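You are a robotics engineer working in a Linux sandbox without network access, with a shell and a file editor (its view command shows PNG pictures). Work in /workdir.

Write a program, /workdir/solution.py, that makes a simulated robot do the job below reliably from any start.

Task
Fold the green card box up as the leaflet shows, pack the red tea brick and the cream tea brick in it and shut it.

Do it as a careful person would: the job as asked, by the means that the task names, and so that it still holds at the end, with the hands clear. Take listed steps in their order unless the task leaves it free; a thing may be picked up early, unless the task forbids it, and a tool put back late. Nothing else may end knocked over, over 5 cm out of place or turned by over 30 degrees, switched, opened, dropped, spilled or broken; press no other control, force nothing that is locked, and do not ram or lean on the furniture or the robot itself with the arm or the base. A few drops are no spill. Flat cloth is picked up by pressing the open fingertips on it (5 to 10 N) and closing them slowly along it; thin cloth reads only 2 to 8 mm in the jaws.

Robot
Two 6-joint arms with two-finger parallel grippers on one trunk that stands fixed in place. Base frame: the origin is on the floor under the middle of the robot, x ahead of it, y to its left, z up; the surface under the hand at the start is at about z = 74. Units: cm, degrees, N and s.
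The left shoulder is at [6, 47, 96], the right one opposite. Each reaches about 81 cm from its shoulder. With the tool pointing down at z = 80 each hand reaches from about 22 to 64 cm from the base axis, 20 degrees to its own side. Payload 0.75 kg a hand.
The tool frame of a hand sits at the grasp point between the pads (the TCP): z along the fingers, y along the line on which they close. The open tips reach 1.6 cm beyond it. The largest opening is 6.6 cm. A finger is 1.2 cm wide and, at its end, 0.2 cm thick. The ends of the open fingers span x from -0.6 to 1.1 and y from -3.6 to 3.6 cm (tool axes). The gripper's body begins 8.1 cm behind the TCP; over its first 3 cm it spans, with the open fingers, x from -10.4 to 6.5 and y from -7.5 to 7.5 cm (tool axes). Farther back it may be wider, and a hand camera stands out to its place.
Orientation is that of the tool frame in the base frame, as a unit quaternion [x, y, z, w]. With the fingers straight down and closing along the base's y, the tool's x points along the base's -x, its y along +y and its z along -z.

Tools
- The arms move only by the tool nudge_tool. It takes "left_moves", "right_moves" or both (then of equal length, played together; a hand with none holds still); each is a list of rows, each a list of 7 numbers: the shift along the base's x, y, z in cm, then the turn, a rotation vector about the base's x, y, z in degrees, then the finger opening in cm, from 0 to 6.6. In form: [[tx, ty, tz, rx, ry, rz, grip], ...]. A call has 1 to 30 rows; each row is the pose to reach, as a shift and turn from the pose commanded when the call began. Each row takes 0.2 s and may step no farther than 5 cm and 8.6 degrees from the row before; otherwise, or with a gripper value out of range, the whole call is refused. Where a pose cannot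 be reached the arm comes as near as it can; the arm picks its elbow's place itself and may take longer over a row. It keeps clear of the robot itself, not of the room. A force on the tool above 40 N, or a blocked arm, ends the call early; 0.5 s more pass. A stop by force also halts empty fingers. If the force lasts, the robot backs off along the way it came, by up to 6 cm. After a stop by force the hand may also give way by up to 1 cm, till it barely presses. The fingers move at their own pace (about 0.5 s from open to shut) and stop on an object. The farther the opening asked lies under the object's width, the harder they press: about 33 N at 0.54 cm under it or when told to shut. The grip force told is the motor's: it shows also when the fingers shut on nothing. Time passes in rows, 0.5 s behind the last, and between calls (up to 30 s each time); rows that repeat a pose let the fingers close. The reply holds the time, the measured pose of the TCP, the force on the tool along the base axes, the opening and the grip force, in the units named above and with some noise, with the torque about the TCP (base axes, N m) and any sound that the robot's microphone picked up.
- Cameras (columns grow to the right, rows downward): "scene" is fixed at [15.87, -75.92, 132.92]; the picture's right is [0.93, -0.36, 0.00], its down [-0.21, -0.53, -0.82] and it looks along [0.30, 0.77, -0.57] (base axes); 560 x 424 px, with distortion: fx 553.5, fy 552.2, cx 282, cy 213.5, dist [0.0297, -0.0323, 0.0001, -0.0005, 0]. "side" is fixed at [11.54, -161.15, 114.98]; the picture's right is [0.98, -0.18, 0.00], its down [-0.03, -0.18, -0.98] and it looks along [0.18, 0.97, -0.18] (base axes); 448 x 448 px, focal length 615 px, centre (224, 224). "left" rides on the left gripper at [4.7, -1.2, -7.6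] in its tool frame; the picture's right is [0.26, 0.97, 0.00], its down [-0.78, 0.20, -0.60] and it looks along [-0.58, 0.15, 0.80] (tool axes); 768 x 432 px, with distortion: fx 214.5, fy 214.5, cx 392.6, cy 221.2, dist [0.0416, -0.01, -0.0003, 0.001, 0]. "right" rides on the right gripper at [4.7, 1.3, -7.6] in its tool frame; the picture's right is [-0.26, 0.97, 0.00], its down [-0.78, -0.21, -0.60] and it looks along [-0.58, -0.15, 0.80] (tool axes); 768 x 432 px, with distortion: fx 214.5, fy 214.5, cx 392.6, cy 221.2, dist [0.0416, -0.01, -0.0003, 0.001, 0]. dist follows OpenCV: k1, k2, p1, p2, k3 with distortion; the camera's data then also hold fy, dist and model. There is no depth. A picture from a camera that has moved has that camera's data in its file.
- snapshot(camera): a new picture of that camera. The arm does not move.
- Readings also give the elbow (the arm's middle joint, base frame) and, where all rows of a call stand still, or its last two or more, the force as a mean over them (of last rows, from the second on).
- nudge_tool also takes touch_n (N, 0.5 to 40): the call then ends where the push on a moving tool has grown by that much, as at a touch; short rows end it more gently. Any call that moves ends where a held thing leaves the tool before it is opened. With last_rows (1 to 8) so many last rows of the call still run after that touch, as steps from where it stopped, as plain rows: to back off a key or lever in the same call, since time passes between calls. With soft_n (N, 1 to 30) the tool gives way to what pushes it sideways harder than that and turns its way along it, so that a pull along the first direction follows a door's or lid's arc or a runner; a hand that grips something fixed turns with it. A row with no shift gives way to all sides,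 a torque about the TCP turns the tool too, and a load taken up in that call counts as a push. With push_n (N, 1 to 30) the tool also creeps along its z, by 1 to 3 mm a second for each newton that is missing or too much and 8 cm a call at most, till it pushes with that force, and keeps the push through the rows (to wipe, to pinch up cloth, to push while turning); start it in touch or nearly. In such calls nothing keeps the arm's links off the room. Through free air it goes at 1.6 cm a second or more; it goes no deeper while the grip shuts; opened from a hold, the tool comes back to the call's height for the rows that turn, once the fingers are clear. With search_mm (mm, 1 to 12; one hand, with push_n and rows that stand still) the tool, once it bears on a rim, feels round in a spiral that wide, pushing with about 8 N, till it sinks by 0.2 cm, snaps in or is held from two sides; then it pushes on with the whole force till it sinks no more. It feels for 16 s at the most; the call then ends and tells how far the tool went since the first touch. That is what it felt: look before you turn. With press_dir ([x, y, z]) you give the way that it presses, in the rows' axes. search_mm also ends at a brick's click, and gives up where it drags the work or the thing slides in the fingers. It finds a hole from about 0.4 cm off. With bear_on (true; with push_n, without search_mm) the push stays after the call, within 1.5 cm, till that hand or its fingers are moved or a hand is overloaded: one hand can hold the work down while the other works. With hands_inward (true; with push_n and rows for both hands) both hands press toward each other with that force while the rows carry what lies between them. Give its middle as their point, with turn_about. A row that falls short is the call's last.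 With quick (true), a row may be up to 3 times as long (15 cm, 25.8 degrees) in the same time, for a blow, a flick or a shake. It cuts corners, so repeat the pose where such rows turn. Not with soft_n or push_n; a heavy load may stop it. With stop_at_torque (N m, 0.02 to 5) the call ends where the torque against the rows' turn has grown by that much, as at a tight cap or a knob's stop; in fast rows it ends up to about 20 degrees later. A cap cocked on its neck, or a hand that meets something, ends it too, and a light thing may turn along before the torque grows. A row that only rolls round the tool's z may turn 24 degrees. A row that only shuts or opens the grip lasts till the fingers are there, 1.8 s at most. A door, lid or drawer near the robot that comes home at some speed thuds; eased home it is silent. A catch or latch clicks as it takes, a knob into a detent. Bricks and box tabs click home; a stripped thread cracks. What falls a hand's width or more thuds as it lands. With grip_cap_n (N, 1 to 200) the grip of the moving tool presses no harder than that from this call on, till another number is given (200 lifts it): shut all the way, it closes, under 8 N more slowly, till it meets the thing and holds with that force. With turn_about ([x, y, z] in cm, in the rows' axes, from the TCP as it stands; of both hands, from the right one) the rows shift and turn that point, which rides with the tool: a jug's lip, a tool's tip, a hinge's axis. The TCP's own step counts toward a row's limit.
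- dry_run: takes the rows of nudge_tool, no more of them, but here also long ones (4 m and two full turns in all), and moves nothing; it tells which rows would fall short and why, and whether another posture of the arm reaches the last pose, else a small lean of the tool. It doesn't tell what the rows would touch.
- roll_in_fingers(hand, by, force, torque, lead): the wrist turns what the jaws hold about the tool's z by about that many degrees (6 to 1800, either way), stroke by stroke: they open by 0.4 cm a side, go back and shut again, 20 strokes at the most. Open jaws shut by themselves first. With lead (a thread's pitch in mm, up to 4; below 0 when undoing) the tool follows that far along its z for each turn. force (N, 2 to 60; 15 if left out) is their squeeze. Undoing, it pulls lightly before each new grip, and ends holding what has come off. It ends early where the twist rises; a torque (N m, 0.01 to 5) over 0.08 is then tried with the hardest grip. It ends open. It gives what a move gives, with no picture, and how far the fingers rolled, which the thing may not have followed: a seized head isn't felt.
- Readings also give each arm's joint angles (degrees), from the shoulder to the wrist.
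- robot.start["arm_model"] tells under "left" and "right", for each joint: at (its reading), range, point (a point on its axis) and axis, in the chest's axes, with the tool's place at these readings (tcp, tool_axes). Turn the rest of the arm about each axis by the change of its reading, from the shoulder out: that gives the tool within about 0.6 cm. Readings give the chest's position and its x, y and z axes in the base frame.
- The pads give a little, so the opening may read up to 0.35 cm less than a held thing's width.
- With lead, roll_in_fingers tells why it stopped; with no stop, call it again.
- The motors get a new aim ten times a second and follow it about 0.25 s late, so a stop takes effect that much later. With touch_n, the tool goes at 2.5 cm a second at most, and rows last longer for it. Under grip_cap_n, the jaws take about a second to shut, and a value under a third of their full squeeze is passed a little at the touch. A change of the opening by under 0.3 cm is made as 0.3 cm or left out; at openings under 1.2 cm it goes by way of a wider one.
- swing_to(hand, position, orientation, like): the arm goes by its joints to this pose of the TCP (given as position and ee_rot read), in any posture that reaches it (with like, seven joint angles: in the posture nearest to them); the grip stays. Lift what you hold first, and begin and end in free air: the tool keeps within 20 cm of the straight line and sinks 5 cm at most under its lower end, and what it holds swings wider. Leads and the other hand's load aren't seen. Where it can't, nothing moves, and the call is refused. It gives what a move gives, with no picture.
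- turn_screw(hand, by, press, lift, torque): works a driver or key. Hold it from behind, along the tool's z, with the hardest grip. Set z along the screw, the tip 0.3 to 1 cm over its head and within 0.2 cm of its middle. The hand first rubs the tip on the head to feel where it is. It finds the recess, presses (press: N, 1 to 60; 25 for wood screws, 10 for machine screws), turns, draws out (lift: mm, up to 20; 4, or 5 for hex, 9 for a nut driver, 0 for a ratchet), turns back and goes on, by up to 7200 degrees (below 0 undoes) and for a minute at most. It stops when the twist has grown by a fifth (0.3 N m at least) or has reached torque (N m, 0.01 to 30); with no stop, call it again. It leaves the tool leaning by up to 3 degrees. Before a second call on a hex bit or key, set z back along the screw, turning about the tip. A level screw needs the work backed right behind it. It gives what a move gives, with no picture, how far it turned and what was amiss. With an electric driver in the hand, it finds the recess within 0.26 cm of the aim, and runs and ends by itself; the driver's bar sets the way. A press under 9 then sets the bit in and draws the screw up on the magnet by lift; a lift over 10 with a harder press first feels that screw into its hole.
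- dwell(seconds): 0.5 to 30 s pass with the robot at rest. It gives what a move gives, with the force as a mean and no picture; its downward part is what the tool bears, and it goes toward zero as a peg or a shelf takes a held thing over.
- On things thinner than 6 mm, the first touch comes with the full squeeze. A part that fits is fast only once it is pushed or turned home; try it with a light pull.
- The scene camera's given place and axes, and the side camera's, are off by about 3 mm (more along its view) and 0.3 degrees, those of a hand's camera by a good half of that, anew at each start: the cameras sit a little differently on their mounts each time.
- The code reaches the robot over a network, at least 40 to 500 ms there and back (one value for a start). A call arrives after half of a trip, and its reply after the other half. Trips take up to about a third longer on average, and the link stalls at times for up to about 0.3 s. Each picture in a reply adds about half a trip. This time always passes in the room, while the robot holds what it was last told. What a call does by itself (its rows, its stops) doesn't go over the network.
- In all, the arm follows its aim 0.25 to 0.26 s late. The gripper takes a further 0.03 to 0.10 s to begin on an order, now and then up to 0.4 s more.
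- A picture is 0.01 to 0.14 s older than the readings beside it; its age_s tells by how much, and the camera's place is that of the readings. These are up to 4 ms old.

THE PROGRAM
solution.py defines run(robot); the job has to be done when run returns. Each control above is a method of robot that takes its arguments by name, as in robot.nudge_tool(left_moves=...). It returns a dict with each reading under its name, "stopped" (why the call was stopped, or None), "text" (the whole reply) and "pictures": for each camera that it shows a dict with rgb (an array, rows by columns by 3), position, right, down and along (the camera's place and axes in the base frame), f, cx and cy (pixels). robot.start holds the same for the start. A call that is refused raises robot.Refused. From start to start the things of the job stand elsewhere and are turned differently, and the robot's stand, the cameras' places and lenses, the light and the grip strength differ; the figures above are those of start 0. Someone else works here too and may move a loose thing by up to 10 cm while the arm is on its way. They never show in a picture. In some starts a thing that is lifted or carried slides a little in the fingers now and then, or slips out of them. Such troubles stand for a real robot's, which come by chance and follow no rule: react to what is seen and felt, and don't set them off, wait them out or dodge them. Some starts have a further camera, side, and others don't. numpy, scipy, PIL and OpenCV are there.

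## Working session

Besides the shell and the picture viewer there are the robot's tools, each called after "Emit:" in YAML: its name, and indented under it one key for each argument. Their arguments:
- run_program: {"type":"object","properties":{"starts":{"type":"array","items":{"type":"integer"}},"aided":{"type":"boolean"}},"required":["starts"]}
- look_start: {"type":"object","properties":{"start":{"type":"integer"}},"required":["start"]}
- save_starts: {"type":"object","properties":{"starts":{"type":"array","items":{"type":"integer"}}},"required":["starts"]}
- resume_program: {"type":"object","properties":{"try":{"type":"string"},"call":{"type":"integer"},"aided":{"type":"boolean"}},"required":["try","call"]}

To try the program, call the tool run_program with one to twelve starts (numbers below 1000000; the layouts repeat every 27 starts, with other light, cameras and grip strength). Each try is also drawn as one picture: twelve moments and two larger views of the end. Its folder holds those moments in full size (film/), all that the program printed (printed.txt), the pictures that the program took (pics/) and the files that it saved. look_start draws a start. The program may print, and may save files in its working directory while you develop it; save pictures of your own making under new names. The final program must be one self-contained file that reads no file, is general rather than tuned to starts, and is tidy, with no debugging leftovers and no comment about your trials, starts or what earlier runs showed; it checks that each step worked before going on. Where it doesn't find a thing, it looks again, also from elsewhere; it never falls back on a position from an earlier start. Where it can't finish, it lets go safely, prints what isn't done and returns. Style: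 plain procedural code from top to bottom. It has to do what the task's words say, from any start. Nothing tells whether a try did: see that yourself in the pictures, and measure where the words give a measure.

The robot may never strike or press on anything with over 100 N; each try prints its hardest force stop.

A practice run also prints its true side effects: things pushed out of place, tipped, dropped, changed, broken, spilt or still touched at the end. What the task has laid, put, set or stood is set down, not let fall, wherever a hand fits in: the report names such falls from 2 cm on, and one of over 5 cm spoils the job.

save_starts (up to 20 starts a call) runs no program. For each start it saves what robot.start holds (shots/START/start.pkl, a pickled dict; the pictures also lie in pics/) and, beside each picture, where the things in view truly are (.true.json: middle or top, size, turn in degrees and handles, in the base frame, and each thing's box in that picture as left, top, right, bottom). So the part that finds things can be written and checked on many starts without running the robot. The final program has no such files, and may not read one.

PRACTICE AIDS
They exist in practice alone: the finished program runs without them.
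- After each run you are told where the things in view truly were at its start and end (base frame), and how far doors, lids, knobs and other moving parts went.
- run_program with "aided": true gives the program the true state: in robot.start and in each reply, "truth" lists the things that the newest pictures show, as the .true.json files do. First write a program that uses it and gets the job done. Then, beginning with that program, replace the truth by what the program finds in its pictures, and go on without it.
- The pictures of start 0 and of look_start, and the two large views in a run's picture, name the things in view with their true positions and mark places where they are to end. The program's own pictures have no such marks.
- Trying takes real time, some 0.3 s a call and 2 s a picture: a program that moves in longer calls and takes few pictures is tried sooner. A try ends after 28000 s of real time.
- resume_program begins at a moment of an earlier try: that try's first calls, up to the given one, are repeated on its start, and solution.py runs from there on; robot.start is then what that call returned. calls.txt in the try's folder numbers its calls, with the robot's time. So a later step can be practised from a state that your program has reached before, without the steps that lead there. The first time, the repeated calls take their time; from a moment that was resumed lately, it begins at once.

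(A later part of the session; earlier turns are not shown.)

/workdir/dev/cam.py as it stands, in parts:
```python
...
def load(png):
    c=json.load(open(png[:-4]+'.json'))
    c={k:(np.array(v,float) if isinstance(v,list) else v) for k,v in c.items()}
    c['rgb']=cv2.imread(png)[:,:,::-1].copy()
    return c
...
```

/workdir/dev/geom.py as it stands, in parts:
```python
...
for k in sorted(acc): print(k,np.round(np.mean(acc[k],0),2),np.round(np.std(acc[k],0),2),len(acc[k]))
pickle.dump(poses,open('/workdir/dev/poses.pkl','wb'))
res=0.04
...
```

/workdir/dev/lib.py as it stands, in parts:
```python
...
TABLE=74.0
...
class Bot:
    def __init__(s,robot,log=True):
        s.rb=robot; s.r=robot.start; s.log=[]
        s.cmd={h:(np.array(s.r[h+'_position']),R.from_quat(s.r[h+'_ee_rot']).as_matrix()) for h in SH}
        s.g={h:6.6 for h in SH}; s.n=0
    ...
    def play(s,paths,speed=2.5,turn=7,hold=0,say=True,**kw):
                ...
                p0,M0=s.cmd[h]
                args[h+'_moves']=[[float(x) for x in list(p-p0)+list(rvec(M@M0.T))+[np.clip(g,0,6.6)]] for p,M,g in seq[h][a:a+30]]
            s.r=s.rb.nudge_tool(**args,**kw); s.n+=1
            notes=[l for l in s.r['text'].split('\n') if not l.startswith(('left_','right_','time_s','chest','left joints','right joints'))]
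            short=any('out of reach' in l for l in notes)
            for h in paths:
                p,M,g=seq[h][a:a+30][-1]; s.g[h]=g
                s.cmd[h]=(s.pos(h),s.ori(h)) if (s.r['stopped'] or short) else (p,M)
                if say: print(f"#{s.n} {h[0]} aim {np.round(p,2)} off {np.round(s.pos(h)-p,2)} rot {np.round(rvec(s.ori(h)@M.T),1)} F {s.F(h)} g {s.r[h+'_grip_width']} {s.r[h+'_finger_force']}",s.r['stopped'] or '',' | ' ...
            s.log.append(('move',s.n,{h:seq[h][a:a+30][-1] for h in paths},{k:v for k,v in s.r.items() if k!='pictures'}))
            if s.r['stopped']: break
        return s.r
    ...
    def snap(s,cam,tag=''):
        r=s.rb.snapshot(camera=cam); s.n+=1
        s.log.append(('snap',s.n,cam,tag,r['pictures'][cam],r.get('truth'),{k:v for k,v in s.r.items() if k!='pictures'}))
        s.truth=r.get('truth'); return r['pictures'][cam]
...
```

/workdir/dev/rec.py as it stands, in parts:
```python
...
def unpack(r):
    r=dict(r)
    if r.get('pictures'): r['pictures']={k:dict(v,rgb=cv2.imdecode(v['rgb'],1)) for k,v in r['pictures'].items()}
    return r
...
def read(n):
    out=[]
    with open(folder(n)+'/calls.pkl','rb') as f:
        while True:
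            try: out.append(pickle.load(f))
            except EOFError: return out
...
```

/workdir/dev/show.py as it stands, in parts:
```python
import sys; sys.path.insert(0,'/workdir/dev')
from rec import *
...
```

View /workdir/v.png

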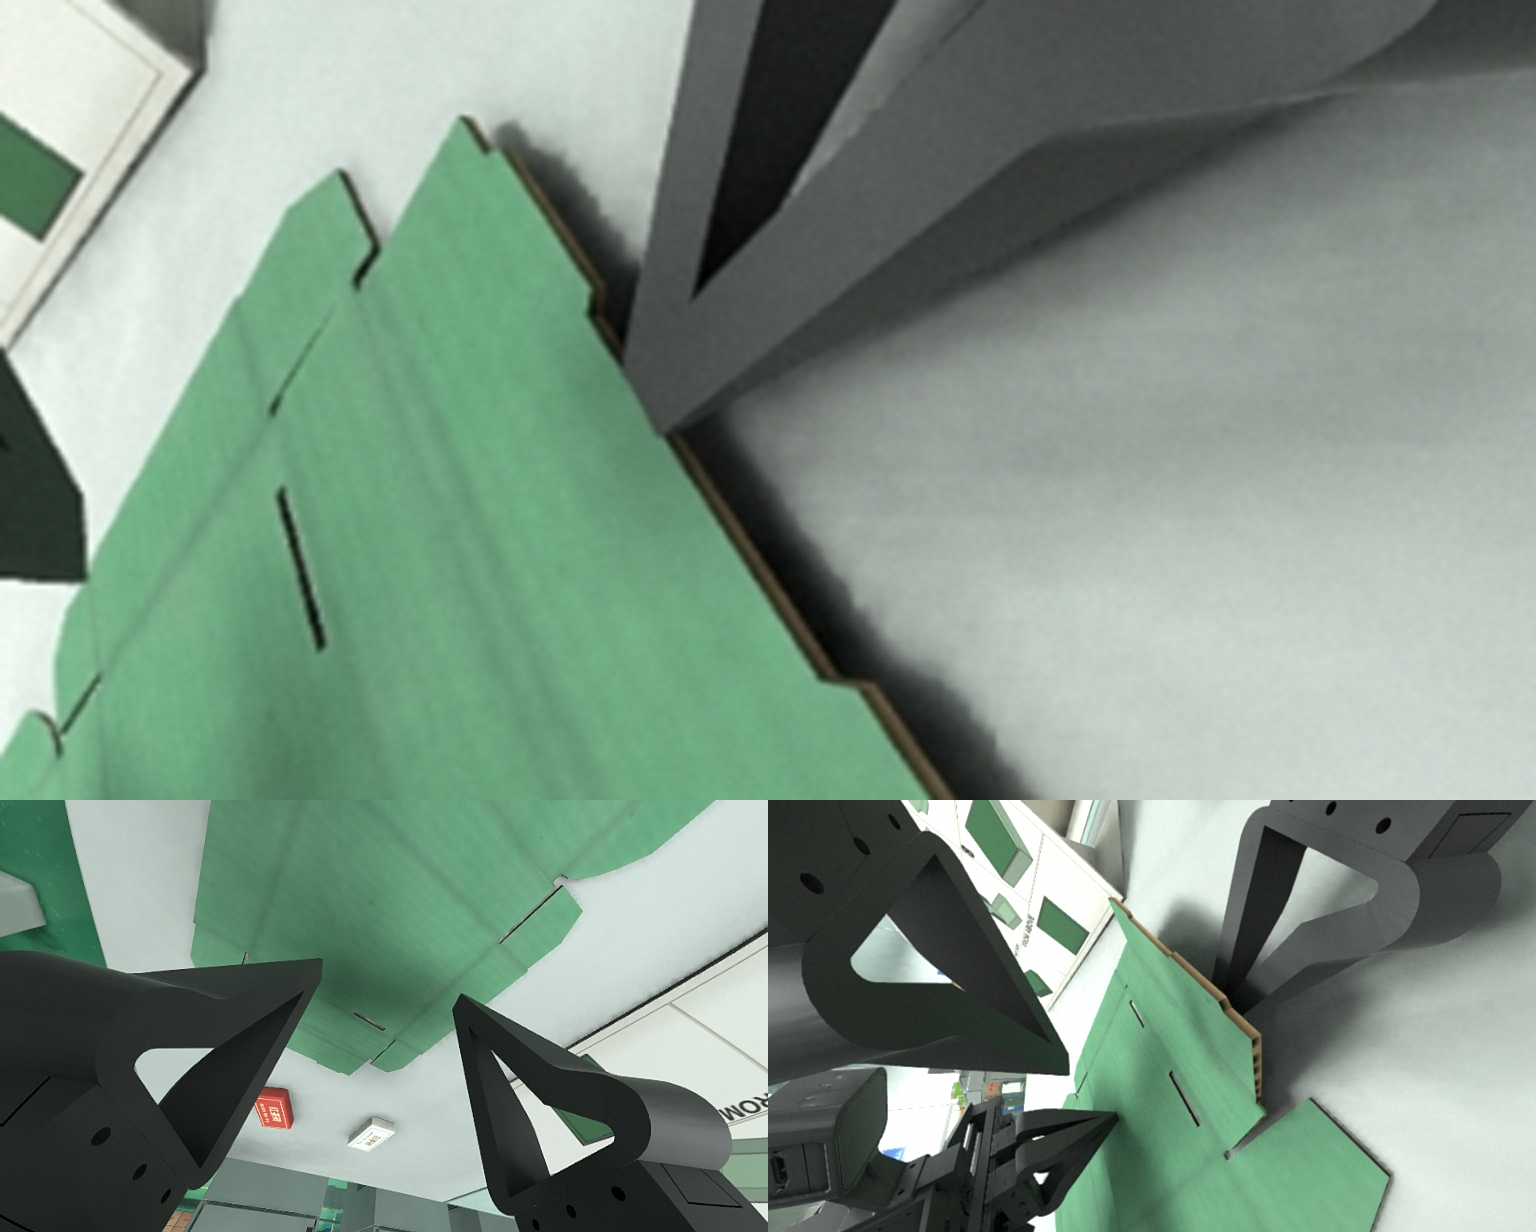

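```bash
cd /workdir; cat > dev/vis.py <<'E'
import numpy as np, cv2
from scipy.spatial.transform import Rotation as R
from scipy import ndimage
from lib import *
CARD=0.27
def mirror(half): return half+[(u,-v) for u,v in reversed(half)]
# name: parent, hinge point, hinge axis, outline (flat)
PANELS={'base':(None,None,None,mirror([(-6.9,7.65),(6.92,7.65)])),
 'front':('base',(6.92,0),(0,-1),mirror([(6.92,7.65),(11.02,7.65)])),
 'top':('front',(11.02,0),(0,-1),mirror([(11.02,7.35),(11.7,7.35)])),
 'inner':('top',(11.7,0),(0,-1),mirror([(11.7,7.35),(15.75,7.1),(15.75,5.9),(16.05,5.8),(16.05,2.6),(15.75,2.5)])),
 'back':('base',(-6.9,0),(0,1),mirror([(-11.01,7.55),(-6.9,7.55)])),
 'lid':('back',(-11.01,0),(0,1),mirror([(-23.8,7.2),(-11.01,7.2)])),
 'flap':('lid',(-23.8,0),(0,1),mirror([(-27.0,5.55),(-23.8,6.7)]))}
for s,n in ((1,'+'),(-1,'-')):
    for name,parent,hp,ax,poly in (
        ('side','base',(0,7.65),(s,0),[(-6.57,7.65),(-6.57,11.8),(6.57,11.8),(6.57,7.65)]),
        ('fear','side'+n,(6.57,0),(0,-1),[(6.57,7.95),(6.57,11.6),(10.25,11.6),(12.05,10.6),(12.05,7.95)]),
        ('bear','side'+n,(-6.57,0),(0,1),[(-11.35,7.95),(-11.35,10.55),(-9.3,11.6),(-6.57,11.6),(-6.57,7.95)]),
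        ('wing','lid',(0,7.2),(s,0),[(-23.0,7.2),(-21.75,10.55),(-15.1,10.55),(-13.8,9.93),(-12.7,9.15),(-11.9,8.3),(-11.45,7.2)])):
        PANELS[name+n]=(parent,(hp[0],s*hp[1]),ax,[(u,s*v) for u,v in poly][::s])
NAMES=list(PANELS); HINGES=NAMES[1:]
SLOTS=[[(6.25,s*2.4),(6.7,s*2.4),(6.7,s*6.0),(6.25,s*6.0)][::s] for s in (1,-1)]
def rodr(v): return cv2.Rodrigues(np.asarray(v,float))[0]
def panel_frames(x):
    """x: x,y,yaw(deg), hinge angles"""
    Rs=[rodr([0,0,np.radians(x[2])])]; ts=[np.array([x[0],x[1],TABLE+CARD/2])]
    for k,n in enumerate(HINGES):
        par,hp,ax,_=PANELS[n]; j=NAMES.index(par); hp=np.array([*hp,0.])
        Q=rodr(np.array([*ax,0.])*np.radians(x[3+k]))
        Rs.append(Rs[j]@Q); ts.append(ts[j]+Rs[j]@(hp-Q@hp))
    return np.array(Rs),np.array(ts)
def inside(poly,P):
    poly=np.array(poly); a=poly; b=np.roll(poly,-1,0)
    x,y=P[:,0:1],P[:,1:2]
    dy=np.where(b[:,1]==a[:,1],1e-9,b[:,1]-a[:,1])
    return (((a[:,1]>y)!=(b[:,1]>y))&(x<a[:,0]+(y-a[:,1])*(b[:,0]-a[:,0])/dy)).sum(1)%2==1
def samples(step=0.4):
    out=[]; e=0
    for k,n in enumerate(NAMES):
        for poly in [PANELS[n][3]]+(SLOTS if k==0 else []):
            for a,b in zip(poly,poly[1:]+poly[:1]):
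                a=np.array(a); b=np.array(b); L=np.linalg.norm(b-a); d=(b-a)/L; m=int(L/step); e+=1
                for f in (np.arange(m)+0.5)/max(m,1):
                    p=a+(b-a)*f; nrm=np.array([-d[1],d[0]])
                    if L>1 and min(f,1-f)*L<0.15: continue
                    if poly not in SLOTS and any(inside(PANELS[o][3],(p+0.03*nrm)[None])[0] for o in NAMES if o!=n and (PANELS[o][0]==n or PANELS[n][0]==o)): continue
                    out.append([k,*p,*nrm,e])
    return np.array(out)
S=samples(); SK=S[:,0].astype(int)
def project(c,P):
    d=(P-c['p'])@c['R']; z=np.maximum(d[...,2],1e-3); x=d[...,0]/z; y=d[...,1]/z
    r2=np.minimum(x*x+y*y,4.6); k1,k2,p1,p2,k3=c['dist']; rad=1+k1*r2+k2*r2*r2+k3*r2**3
    return np.stack([c['cx']+c['f']*(x*rad+2*p1*x*y+p2*(r2+2*x*x)),c['cy']+c['fy']*(y*rad+p1*(r2+2*y*y)+2*p2*x*y)],-1)
def camera(pic):
    M=np.column_stack([pic['right'],pic['down'],pic['along']]); U,_,V=np.linalg.svd(M)
    return dict(p=np.array(pic['position'],float),R=U@V,f=pic['f'],fy=pic.get('fy',pic['f']),cx=pic['cx'],cy=pic['cy'],dist=pic.get('dist',np.zeros(5)))
def greenness(rgb):
    im=cv2.GaussianBlur(rgb.astype('f4'),(0,0),0.7)
    return (im[...,1]-0.5*(im[...,0]+im[...,2]))/(im[...,1]+12)
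def hull_mask(c,shape,hulls,grow=3):
    m=np.zeros(shape,'u1')
    for H in hulls:
        i,j=np.triu_indices(len(H),1); f=np.linspace(0,1,7)[:,None,None]
        P=(H[i]*(1-f)+H[j]*f).reshape(-1,3); P=P[(P-c['p'])@c['R'][:,2]>0.3]
        if len(P)>2: cv2.fillConvexPoly(m,cv2.convexHull(np.clip(project(c,P),-3000,3000).astype('i4')),1)
    return cv2.dilate(m,np.ones((2*grow+1,)*2,'u1'))
def finger_hulls(g):
    out=[]
    for s in (1,-1):
        sec=lambda z,x0,x1,y0,y1:[(x,s*(g/2+y),z) for x in(x0,x1) for y in (y0,y1)]
        out.append(np.array(sec(1.4,-0.1,1.05,-0.05,0.1)+sec(-4.0,-1.2,2.3,0.35,2.2)))
        out.append(np.array(sec(-4.0,-1.2,2.3,0.35,2.2)+sec(-5.0,-1.4,2.95,0.4,2.55)+sec(-6.3,-1.5,2.95,0.45,2.55)+sec(-8.3,-1,2.3,0.5,2.6)))
    return out
def edge_points(x,c,shape,mask=None):
    Rs,ts=panel_frames(x)
    loc=np.einsum('kji,kj->ki',Rs,c['p']-ts); side=np.sign(loc[:,2])
    L=np.column_stack([S[:,1:3],side[SK]*CARD/2])
    P=np.einsum('nij,nj->ni',Rs[SK],L)+ts[SK]
    N=np.einsum('nij,nj->ni',Rs[SK][:,:,:2],S[:,3:5]); T=np.cross(Rs[SK][:,:,2],N)
    uv=project(c,P); t=project(c,P+0.05*T)-uv; o=project(c,P+0.05*N)-uv
    n=np.column_stack([-t[:,1],t[:,0]]); n/=np.linalg.norm(n,axis=1,keepdims=True)+1e-9
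    w=(n*o).sum(1); n*=np.sign(w)[:,None]
    ok=((P-c['p'])@c['R'][:,2]>1.5)&(uv>3).all(1)&(uv<np.array(shape[::-1])-4).all(1)&(np.abs(w)>0.05*0.9)
    for k,name in enumerate(NAMES):
        q=(P-ts[k])@Rs[k]; cz=loc[k,2]-side[k]*CARD/2; qz=q[:,2]-side[k]*CARD/2
        m=ok&(SK!=k)&(qz*cz<-0.02*abs(cz))
        if m.any():
            f=(cz/(cz-qz[m]))[:,None]; ok[np.where(m)[0][inside(PANELS[name][3],loc[k,:2]+(q[m,:2]-loc[k,:2])*f)]]=False
    if mask is not None:
        i=np.where(ok)[0]; ok[i[mask[uv[i,1].astype(int),uv[i,0].astype(int)]>0]]=False
    i=np.where(ok)[0]
    return i,L[i],uv[i],n[i]
def search(G,mask,uv,n,reach,thr):
    st=0.5 if reach<12 else 1.0; k=int(round(1.5/st))
    d=np.arange(-reach-2.5,reach+2.6,st)
    Q=(uv[:,None]+d[None,:,None]*n[:,None]).astype('f4')
    g=cv2.remap(G,Q[...,0],Q[...,1],cv2.INTER_LINEAR,borderMode=cv2.BORDER_REPLICATE)
    bad=cv2.remap(mask,Q[...,0],Q[...,1],cv2.INTER_NEAREST,borderMode=cv2.BORDER_CONSTANT,borderValue=1)>0
    fall=g[:,:-2*k]-g[:,2*k:]; d=d[k:-k]
    fall[bad[:,:-2*k]|bad[:,2*k:]]=0
    peak=np.zeros_like(fall,bool); peak[:,1:-1]=(fall[:,1:-1]>=fall[:,:-2])&(fall[:,1:-1]>fall[:,2:])&(fall[:,1:-1]>thr)&(g[:,1:-2*k-1]>1.5*thr)
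    sc=np.where(peak,np.minimum(fall,2.5*thr)*np.exp(-0.7*(d/reach)**2),0)
    j=np.clip(sc.argmax(1),1,len(d)-2); r=np.arange(len(uv)); found=sc[r,j]>0
    a,b,c=fall[r,j-1],fall[r,j],fall[r,j+1]
    return d[j]+st*np.clip(0.5*(a-c)/np.minimum(a-2*b+c,-1e-6),-0.5,0.5),found
def draw(rgb,x,c,mask=None):
    im=np.ascontiguousarray(rgb[:,:,::-1]).copy()
    if mask is not None: im[(mask>0)&(cv2.erode(mask,np.ones((3,3),'u1'))==0)]=(255,128,0)
    for p in edge_points(x,c,rgb.shape[:2],mask)[2]: cv2.circle(im,(int(p[0]*16),int(p[1]*16)),16,(0,0,255),-1,cv2.LINE_AA,4)
    return im
E
cat > dev/calib1.py <<'E'
import sys; sys.path.insert(0,'/workdir/dev')
from vis import *; from rec import *
poses=pickle.load(open('/workdir/dev/poses.pkl','rb'))
def fitcam(G,mask,x,c0,d0,sched):
    d=d0.copy(); Rs,ts=panel_frames(x)
    cam=lambda d: dict(c0,p=c0['p']+d[:3],R=rodr(np.radians(d[3:]))@c0['R'])
    W=np.diag(1/np.array([1.5,1.5,1.5,5,5,5])**2)
    for reach in sched:
        i,L,uv,n=edge_points(x,cam(d),G.shape,mask)
        off,f=search(G,mask,uv,n,reach,0.05)
        P=(np.einsum('nij,nj->ni',Rs[SK[i]],L)+ts[SK[i]])
        J=np.stack([((project(cam(d+e*1e-3),P)-uv)*n).sum(1)/1e-3 for e in np.eye(6)],1)
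        s=np.zeros(6); sig=max(reach/3,0.6)
        for it in range(4):
            w=f/(1+((off-J@s)/sig)**2)**2/sig**2/4
            s=np.linalg.solve(J.T@(w[:,None]*J)+W,J.T@(w*off)-W@d)
        d=d+s
    r=off-J@s
    return d,cam(d),(f&(abs(r)<1.2)).sum(),len(r),(i,r,f,J.T@(w[:,None]*J),L,uv,n,off)
if __name__=='__main__':
  for run in sys.argv[1:]:
    C=read(run); s=int(run.split('_')[1]); x=np.zeros(3+len(HINGES)); x[:3]=poses[s][0],poses[s][1],np.degrees(poses[s][2])
    out=[]; ims=[]; rng=np.random.default_rng(0)
    for k,(name,kw,r) in enumerate(C):
        if name!='snapshot': last=r; continue
        h=kw['camera']; pic=unpack(r)['pictures'][h]; c0=camera(pic); G=greenness(pic['rgb'])
        p=np.array(last[h+'_position']); M=R.from_quat(last[h+'_ee_rot']).as_matrix()
        mask=hull_mask(c0,G.shape,[p+H@M.T for H in finger_hulls(last[h+'_grip_width'])],6)
        best=None
        for t in range(8):
            d0=np.zeros(6); d0[3:]=rng.normal(0,3,3)*(t>0)
            res=fitcam(G,mask,x,c0,d0,[50,40,30,20,12,8,5,3,3])
            if best is None or res[2]>best[2]: best=res
            if best[2]>0.8*best[3]: break
        out.append((h,last,c0,best))
        ims.append(draw(pic['rgb'],x,best[1],mask))
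    print(run,[(o[3][2],o[3][3]) for o in out])
    pickle.dump(out,open(f'/workdir/dev/cal_{run}.pkl','wb'))
  cv2.imwrite('/workdir/v.png',np.vstack([np.hstack([ims[i],ims[i+22]]) for i in (1,6)]))
E
time python3 dev/calib1.py 11_22 11_15 | sed 's/np.int64//g'
```

```text
11_22 [((186), 245), ((213), 255), ((202), 258), ((188), 234), ((189), 263), ((190), 256), ((196), 239), ((245), 329), ((194), 231), ((222), 263), ((182), 240), ((188), 234), ((185), 224), ((194), 252), ((208), 258), ((189), 245), ((171), 219), ((240), 307), ((217), 262), ((190), 299), ((251), 312), ((158), 183), ((206), 266), ((259), 304), ((231), 275), ((255), 292), ((228), 276), ((206), 273), ((202), 210), ((282), 310), ((212), 270), ((207), 246), ((267), 360), ((237), 269), ((263), 313), ((198), 251), ((193), 251), ((176), 217), ((242), 279), ((199), 254), ((220), 289), ((203), 237), ((223), 264), ((334), 373)]
11_15 [((187), 240), ((189), 254), ((168), 197), ((198), 242), ((195), 252), ((190), 230), ((181), 226), ((194), 234), ((188), 217), ((155), 216), ((182), 276), ((206), 257), ((203), 243), ((234), 282), ((241), 288), ((200), 284), ((181), 217), ((239), 294), ((221), 254), ((233), 293), ((245), 309), ((201), 236), ((219), 269), ((230), 273), ((276), 327), ((265), 311), ((227), 288), ((262), 338), ((249), 284), ((265), 338), ((236), 267), ((156), 199), ((247), 276), ((210), 254), ((205), 273), ((149), 186), ((315), 343), ((256), 280), ((237), 290), ((244), 280), ((318), 374), ((225), 237), ((332), 357), ((229), 271)]
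real	0m7.329s
user	0m6.944s
sys	0m0.248s
```

View /workdir/v.png

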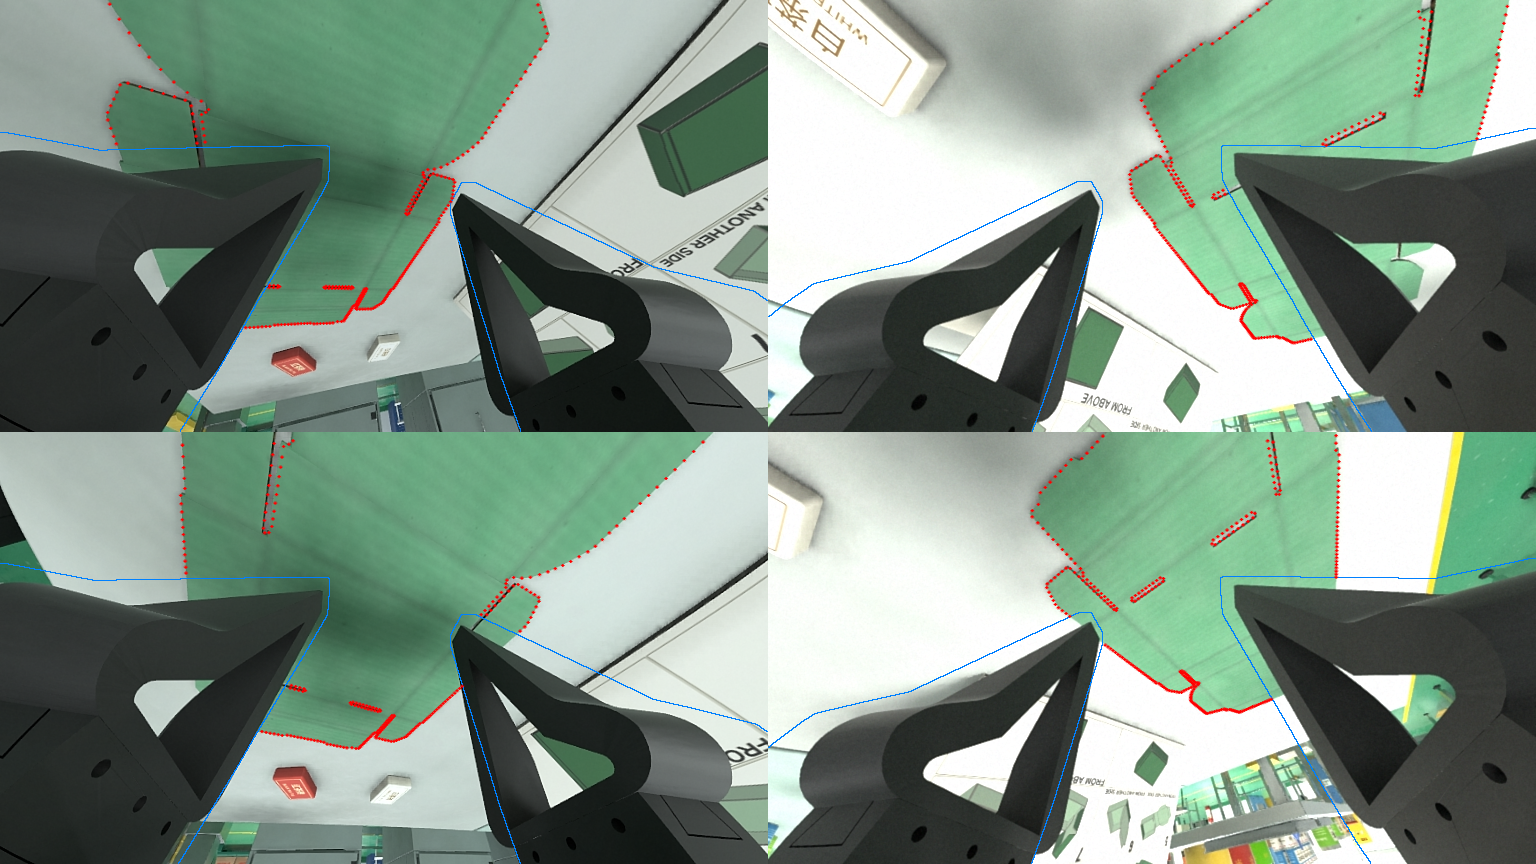

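```bash
cd /workdir; cat > dev/calib2.py <<'E'
import sys; sys.path.insert(0,'/workdir/dev')
from vis import *; from rec import *
import collections
poses=pickle.load(open('/workdir/dev/poses.pkl','rb'))
acc=collections.defaultdict(list)
for run in ['11_22','11_15']:
    s=int(run.split('_')[1]); x=np.zeros(3+len(HINGES)); x[:3]=poses[s][0],poses[s][1],np.degrees(poses[s][2]); Rs,ts=panel_frames(x)
    for h,last,c0,(d,c,a,b,(i,r,f,H,L,uv,n,off)) in pickle.load(open(f'/workdir/dev/cal_{run}.pkl','rb')):
        P=L@Rs[0].T+ts[0]; N=S[i,3:5]@Rs[0][:,:2].T
        k=((project(c,P+0.01*N)-project(c,P))*n).sum(1)/0.01
        for j in np.where(f&(k>7))[0]:
            sg=1 if S[i[j],2]>=0 else -1
            acc[NAMES[SK[i[j]]].strip('+-'),round(S[i[j],3],2),round(S[i[j],4]*sg,2),round(float(S[i[j],1:3]@S[i[j],3:5]),2)].append((r[j]/k[j],S[i[j],1],abs(S[i[j],2])))
for k in sorted(acc):
    a=np.array(acc[k]); t=a[:,1:]@np.array([-k[2],k[1]]); lo=t<=np.median(t)
    print(k[0],[float(z) for z in k[1:]],len(a),'d %.3f'%np.median(a[:,0]),'mad %.3f'%np.median(abs(a[:,0]-np.median(a[:,0]))),'halves',np.round([np.median(a[lo,0]),np.median(a[~lo,0]) if (~lo).any() else 0],2))
E
python3 dev/calib2.py
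```

```text
back [-1.0, -0.0, 11.01] 63 d -0.000 mad 0.020 halves [ 0. -0.]
back [-0.0, 1.0, 7.55] 811 d 0.099 mad 0.035 halves [0.1 0.1]
base [-1.0, -0.0, -6.7] 879 d 0.029 mad 0.021 halves [0.03 0.03]
base [-0.0, -1.0, -6.0] 96 d 0.025 mad 0.054 halves [0.02 0.  ]
base [-0.0, 1.0, 2.4] 120 d 0.006 mad 0.040 halves [0.01 0.  ]
base [-0.0, 1.0, 7.65] 79 d 0.051 mad 0.046 halves [0.05 0.  ]
base [1.0, -0.0, 6.25] 915 d -0.015 mad 0.020 halves [-0.02 -0.02]
bear [-1.0, 0.0, 11.35] 373 d -0.034 mad 0.023 halves [-0.03 -0.04]
bear [-0.46, 0.89, 14.56] 265 d 0.015 mad 0.013 halves [0.01 0.02]
bear [-0.0, -1.0, -7.95] 842 d -0.028 mad 0.029 halves [-0.03 -0.03]
bear [-0.0, 1.0, 11.6] 368 d -0.005 mad 0.010 halves [-0.01 -0.  ]
fear [-0.0, -1.0, -7.95] 658 d -0.056 mad 0.048 halves [-0.08 -0.04]
fear [-0.0, 1.0, 11.6] 546 d -0.010 mad 0.014 halves [-0.01 -0.01]
fear [0.49, 0.87, 15.12] 248 d -0.046 mad 0.034 halves [-0.03 -0.07]
fear [1.0, -0.0, 12.05] 309 d 0.018 mad 0.016 halves [0.02 0.02]
flap [-1.0, -0.0, 27.0] 175 d 0.003 mad 0.006 halves [0. 0.]
flap [-0.34, 0.94, 14.35] 143 d 0.017 mad 0.020 halves [0.02 0.02]
front [-0.0, 1.0, 7.65] 537 d 0.070 mad 0.044 halves [0.08 0.06]
front [1.0, 0.0, 11.02] 19 d 0.290 mad 0.017 halves [0.29 0.  ]
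inner [0.06, 1.0, 8.06] 627 d 0.012 mad 0.021 halves [0.   0.03]
inner [1.0, -0.0, 15.75] 494 d 0.015 mad 0.012 halves [0.01 0.02]
inner [1.0, -0.0, 16.05] 398 d 0.010 mad 0.010 halves [0.01 0.01]
lid [-1.0, 0.0, 23.8] 16 d -0.047 mad 0.019 halves [-0.04 -0.07]
lid [-0.0, 1.0, 7.2] 113 d 0.097 mad 0.030 halves [0.09 0.1 ]
side [-1.0, 0.0, 6.57] 76 d -0.006 mad 0.068 halves [-0.01  0.  ]
side [-0.0, 1.0, 11.8] 2235 d -0.012 mad 0.009 halves [-0.01 -0.01]
side [1.0, -0.0, 6.57] 31 d 0.317 mad 0.036 halves [0.32 0.  ]
top [-0.0, 1.0, 7.35] 65 d 0.041 mad 0.022 halves [0.04 0.  ]
wing [-0.94, 0.35, 24.07] 124 d 0.050 mad 0.035 halves [0.04 0.05]
wing [-0.0, 1.0, 10.55] 515 d -0.004 mad 0.010 halves [-0. -0.]
wing [0.43, 0.9, 3.02] 171 d -0.051 mad 0.020 halves [-0.06 -0.05]
wing [0.58, 0.82, 0.12] 191 d -0.039 mad 0.021 halves [-0.03 -0.06]
wing [0.73, 0.69, -2.98] 137 d -0.004 mad 0.025 halves [ 0.01 -0.02]
wing [0.93, 0.38, -7.87] 141 d 0.013 mad 0.029 halves [0.01 0.  ]
```

```bash
cd /workdir; ls; ls dev runs; cat dev/lib.py dev/rec.py
```

```text
an1.py
dev
m0.png
m1.png
m2.png
pics
runs
shots
solution.py
start0
v.png
v2.png
dev:
__pycache__
blank.npy
cal_11_15.pkl
cal_11_22.pkl
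calib1.py
calib2.py
cam.py
geom.py
lib.py
maps.py
poses.pkl
rec.py
show.py
vis.py

runs:
003_start0
004_start0
005_start0
006_start15
007_start22
008_start22
009_start22
010_start22
011_start15
011_start22
import numpy as np, pickle, json
from scipy.spatial.transform import Rotation as R
TABLE=74.0
SH={'left':np.array([6,47,96.]),'right':np.array([6,-47,96.])}
def unit(v):
    v=np.asarray(v,float); return v/np.linalg.norm(v)
def rot(axis,deg): return R.from_rotvec(unit(axis)*np.radians(deg)).as_matrix()
def rvec(M): return np.degrees(R.from_matrix(M).as_rotvec())
def frame(z,y):
    z=unit(z); y=np.asarray(y,float); y=unit(y-z*(y@z)); return np.column_stack([np.cross(y,z),y,z])
def lean(az,tilt,roll=0):
    """fingers point toward azimuth az, tilt from straight down; roll 0: jaws level, camera underneath"""
    return rot([0,0,1],az)@rot([0,1,0],-tilt)@np.diag([-1.,1,-1])@rot([0,0,1],roll)
def ik(hand,p,M):
    """margins: returns q (j1,j2,elbow,j5,j6,j7) or None"""
    w=np.asarray(p)-20*M[:,2]-SH[hand]
    r=np.hypot(w[0],w[1]); d=np.hypot(r,w[2]); L1,L2=30.59,30.0
    if d>L1+L2: return None
    az=np.arctan2(w[1],w[0])
    a=np.arctan2(w[2],r)+np.arccos((L1*L1+d*d-L2*L2)/(2*L1*d))
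    e=np.array([L1*np.cos(a),L1*np.sin(a)])
    pitch=np.arctan2(w[2]-e[1],r-e[0])
    q2=90-np.degrees(a)-11.31; q4=90-np.degrees(pitch)-q2
    F=rot([0,0,1],np.degrees(az))@rot([0,1,0],-np.degrees(pitch))
    N=F.T@np.column_stack([M[:,2],M[:,1],-M[:,0]])
    # N = Rx(q5) Ry(q6) Rx(q7)
    q6=np.arccos(np.clip(N[0,0],-1,1)); q5=np.arctan2(N[1,0],-N[2,0]); q7=np.arctan2(N[0,1],N[0,2])
    return np.array([np.degrees(az),q2,q4,np.degrees(q5),np.degrees(q6),np.degrees(q7)])

class Bot:
    def __init__(s,robot,log=True):
        s.rb=robot; s.r=robot.start; s.log=[]
        s.cmd={h:(np.array(s.r[h+'_position']),R.from_quat(s.r[h+'_ee_rot']).as_matrix()) for h in SH}
        s.g={h:6.6 for h in SH}; s.n=0
    def pos(s,h): return np.array(s.r[h+'_position'])
    def ori(s,h): return R.from_quat(s.r[h+'_ee_rot']).as_matrix()
    def F(s,h): return np.array(s.r[h+'_ft_force'])
    def play(s,paths,speed=2.5,turn=7,hold=0,say=True,**kw):
        """paths: hand -> list of (p,M,g) way points, same count for both hands"""
        K=len(next(iter(paths.values())))
        seq={h:[] for h in paths}; cur={h:(s.cmd[h][0],s.cmd[h][1],s.g[h]) for h in paths}
        for k in range(K):
            n=1; nx={}
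            for h in paths:
                p,M,g=paths[h][k]
                p=cur[h][0] if p is None else np.array(p,float); M=cur[h][1] if M is None else M; g=cur[h][2] if g is None else g
                nx[h]=(p,M,g)
                n=max(n,int(np.ceil(np.linalg.norm(p-cur[h][0])/speed)),int(np.ceil(np.linalg.norm(rvec(M@cur[h][1].T))/turn)))
            for h in paths:
                (p0,M0,g0),(p1,M1,g1)=cur[h],nx[h]
                rv=np.radians(rvec(M1@M0.T))
                for i in range(1,n+1):
                    f=i/n; seq[h].append((p0+(p1-p0)*f,R.from_rotvec(rv*f).as_matrix()@M0,g0+(g1-g0)*f))
            cur=nx
        for h in paths: seq[h]+=[seq[h][-1]]*hold
        N=len(next(iter(seq.values())))
        for a in range(0,N,30):
            args={}
            for h in paths:
                p0,M0=s.cmd[h]
                args[h+'_moves']=[[float(x) for x in list(p-p0)+list(rvec(M@M0.T))+[np.clip(g,0,6.6)]] for p,M,g in seq[h][a:a+30]]
            s.r=s.rb.nudge_tool(**args,**kw); s.n+=1
            notes=[l for l in s.r['text'].split('\n') if not l.startswith(('left_','right_','time_s','chest','left joints','right joints'))]
            short=any('out of reach' in l for l in notes)
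            for h in paths:
                p,M,g=seq[h][a:a+30][-1]; s.g[h]=g
                s.cmd[h]=(s.pos(h),s.ori(h)) if (s.r['stopped'] or short) else (p,M)
                if say: print(f"#{s.n} {h[0]} aim {np.round(p,2)} off {np.round(s.pos(h)-p,2)} rot {np.round(rvec(s.ori(h)@M.T),1)} F {s.F(h)} g {s.r[h+'_grip_width']} {s.r[h+'_finger_force']}",s.r['stopped'] or '',' | '.join(notes))
            s.log.append(('move',s.n,{h:seq[h][a:a+30][-1] for h in paths},{k:v for k,v in s.r.items() if k!='pictures'}))
            if s.r['stopped']: break
        return s.r
    def go(s,h,p=None,M=None,g=None,**kw): return s.play({h:[(p,M,g)]},**kw)
    def by(s,h,d,**kw): return s.go(h,s.cmd[h][0]+np.array(d,float),**kw)
    def snap(s,cam,tag=''):
        r=s.rb.snapshot(camera=cam); s.n+=1
        s.log.append(('snap',s.n,cam,tag,r['pictures'][cam],r.get('truth'),{k:v for k,v in s.r.items() if k!='pictures'}))
        s.truth=r.get('truth'); return r['pictures'][cam]
    def save(s): pickle.dump(s.log,open('log.pkl','wb'))
def tstate(truth):
    th={x['name'].replace('green card box','').strip():x for x in truth}
    return th
def boxpose(truth):
    th=tstate(truth); b=th['']; c=np.array(b['centre'])
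    for n,sg in [('front wall',(1,0)),('back wall',(-1,0)),('right side',(0,1)),('left side',(0,-1))]:
        if n in th:
            d=np.array(th[n]['pivot'])-c; a0=np.degrees(np.arctan2(d[1],d[0])-np.arctan2(sg[1],sg[0])); break
    a=b['yaw']+90; a+=180*np.round((a0-a)/180)
    return c,(a+180)%360-180
def angles(truth):
    th=tstate(truth)
    return ' '.join([f"box {th['']['centre']} {th['']['yaw']} t{th['']['tilt']}" if '' in th else '']+[f"{''.join(w[0] for w in n.split())}={x['now']:.0f}" for n,x in sorted(th.items()) if 'now' in x])
import pickle,glob,os,json,sys,io,cv2,numpy as np,time
def pack(r):
    r=dict(r)
    if r.get('pictures'): r['pictures']={k:dict(v,rgb=cv2.imencode('.png',v['rgb'],[cv2.IMWRITE_PNG_COMPRESSION,1])[1]) for k,v in r['pictures'].items()}
    return r
def unpack(r):
    r=dict(r)
    if r.get('pictures'): r['pictures']={k:dict(v,rgb=cv2.imdecode(v['rgb'],1)) for k,v in r['pictures'].items()}
    return r
def folder(n):
    n=str(n).split('_'); return sorted(glob.glob(f'/workdir/runs/{int(n[0]):03d}_start'+(n[1] if n[1:] else '*')))[0]
def read(n):
    out=[]
    with open(folder(n)+'/calls.pkl','rb') as f:
        while True:
            try: out.append(pickle.load(f))
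            except EOFError: return out
class Rec:
    """records every reply; with resume=(try,call) first plays back the recorded ones"""
    def __init__(s,robot,resume=None):
        s.rb=robot; s.Refused=robot.Refused if robot else RuntimeError; s.n=0; s.old=[]; s.out=sys.stdout
        s.f=open('calls.pkl','wb') if robot else None
        if resume:
            old=read(resume[0]); s.start=unpack(old[0][2]); s.old=old[1:resume[1]+1]
            if robot: sys.stdout=io.StringIO()
        else: s.start=robot.start
        s.keep(('start',{},pack(s.start)))
    def keep(s,x):
        if s.f: pickle.dump(x,s.f); s.f.flush()
    def __getattr__(s,name):
        def call(**kw):
            if s.n<len(s.old):
                x=s.old[s.n]; s.n+=1
                if x[0]!=name or x[1].get('camera')!=kw.get('camera'):
                    sys.stdout=s.out; raise SystemError(f'replay differs at {s.n}: {x[0]} {name}')
                s.keep(x)
                if s.n==len(s.old): sys.stdout=s.out
                return unpack(x[2])
            if s.rb is None: raise SystemExit
            r=getattr(s.rb,name)(**kw); s.n+=1; s.keep((name,kw,pack(r))); return r
        return call
```

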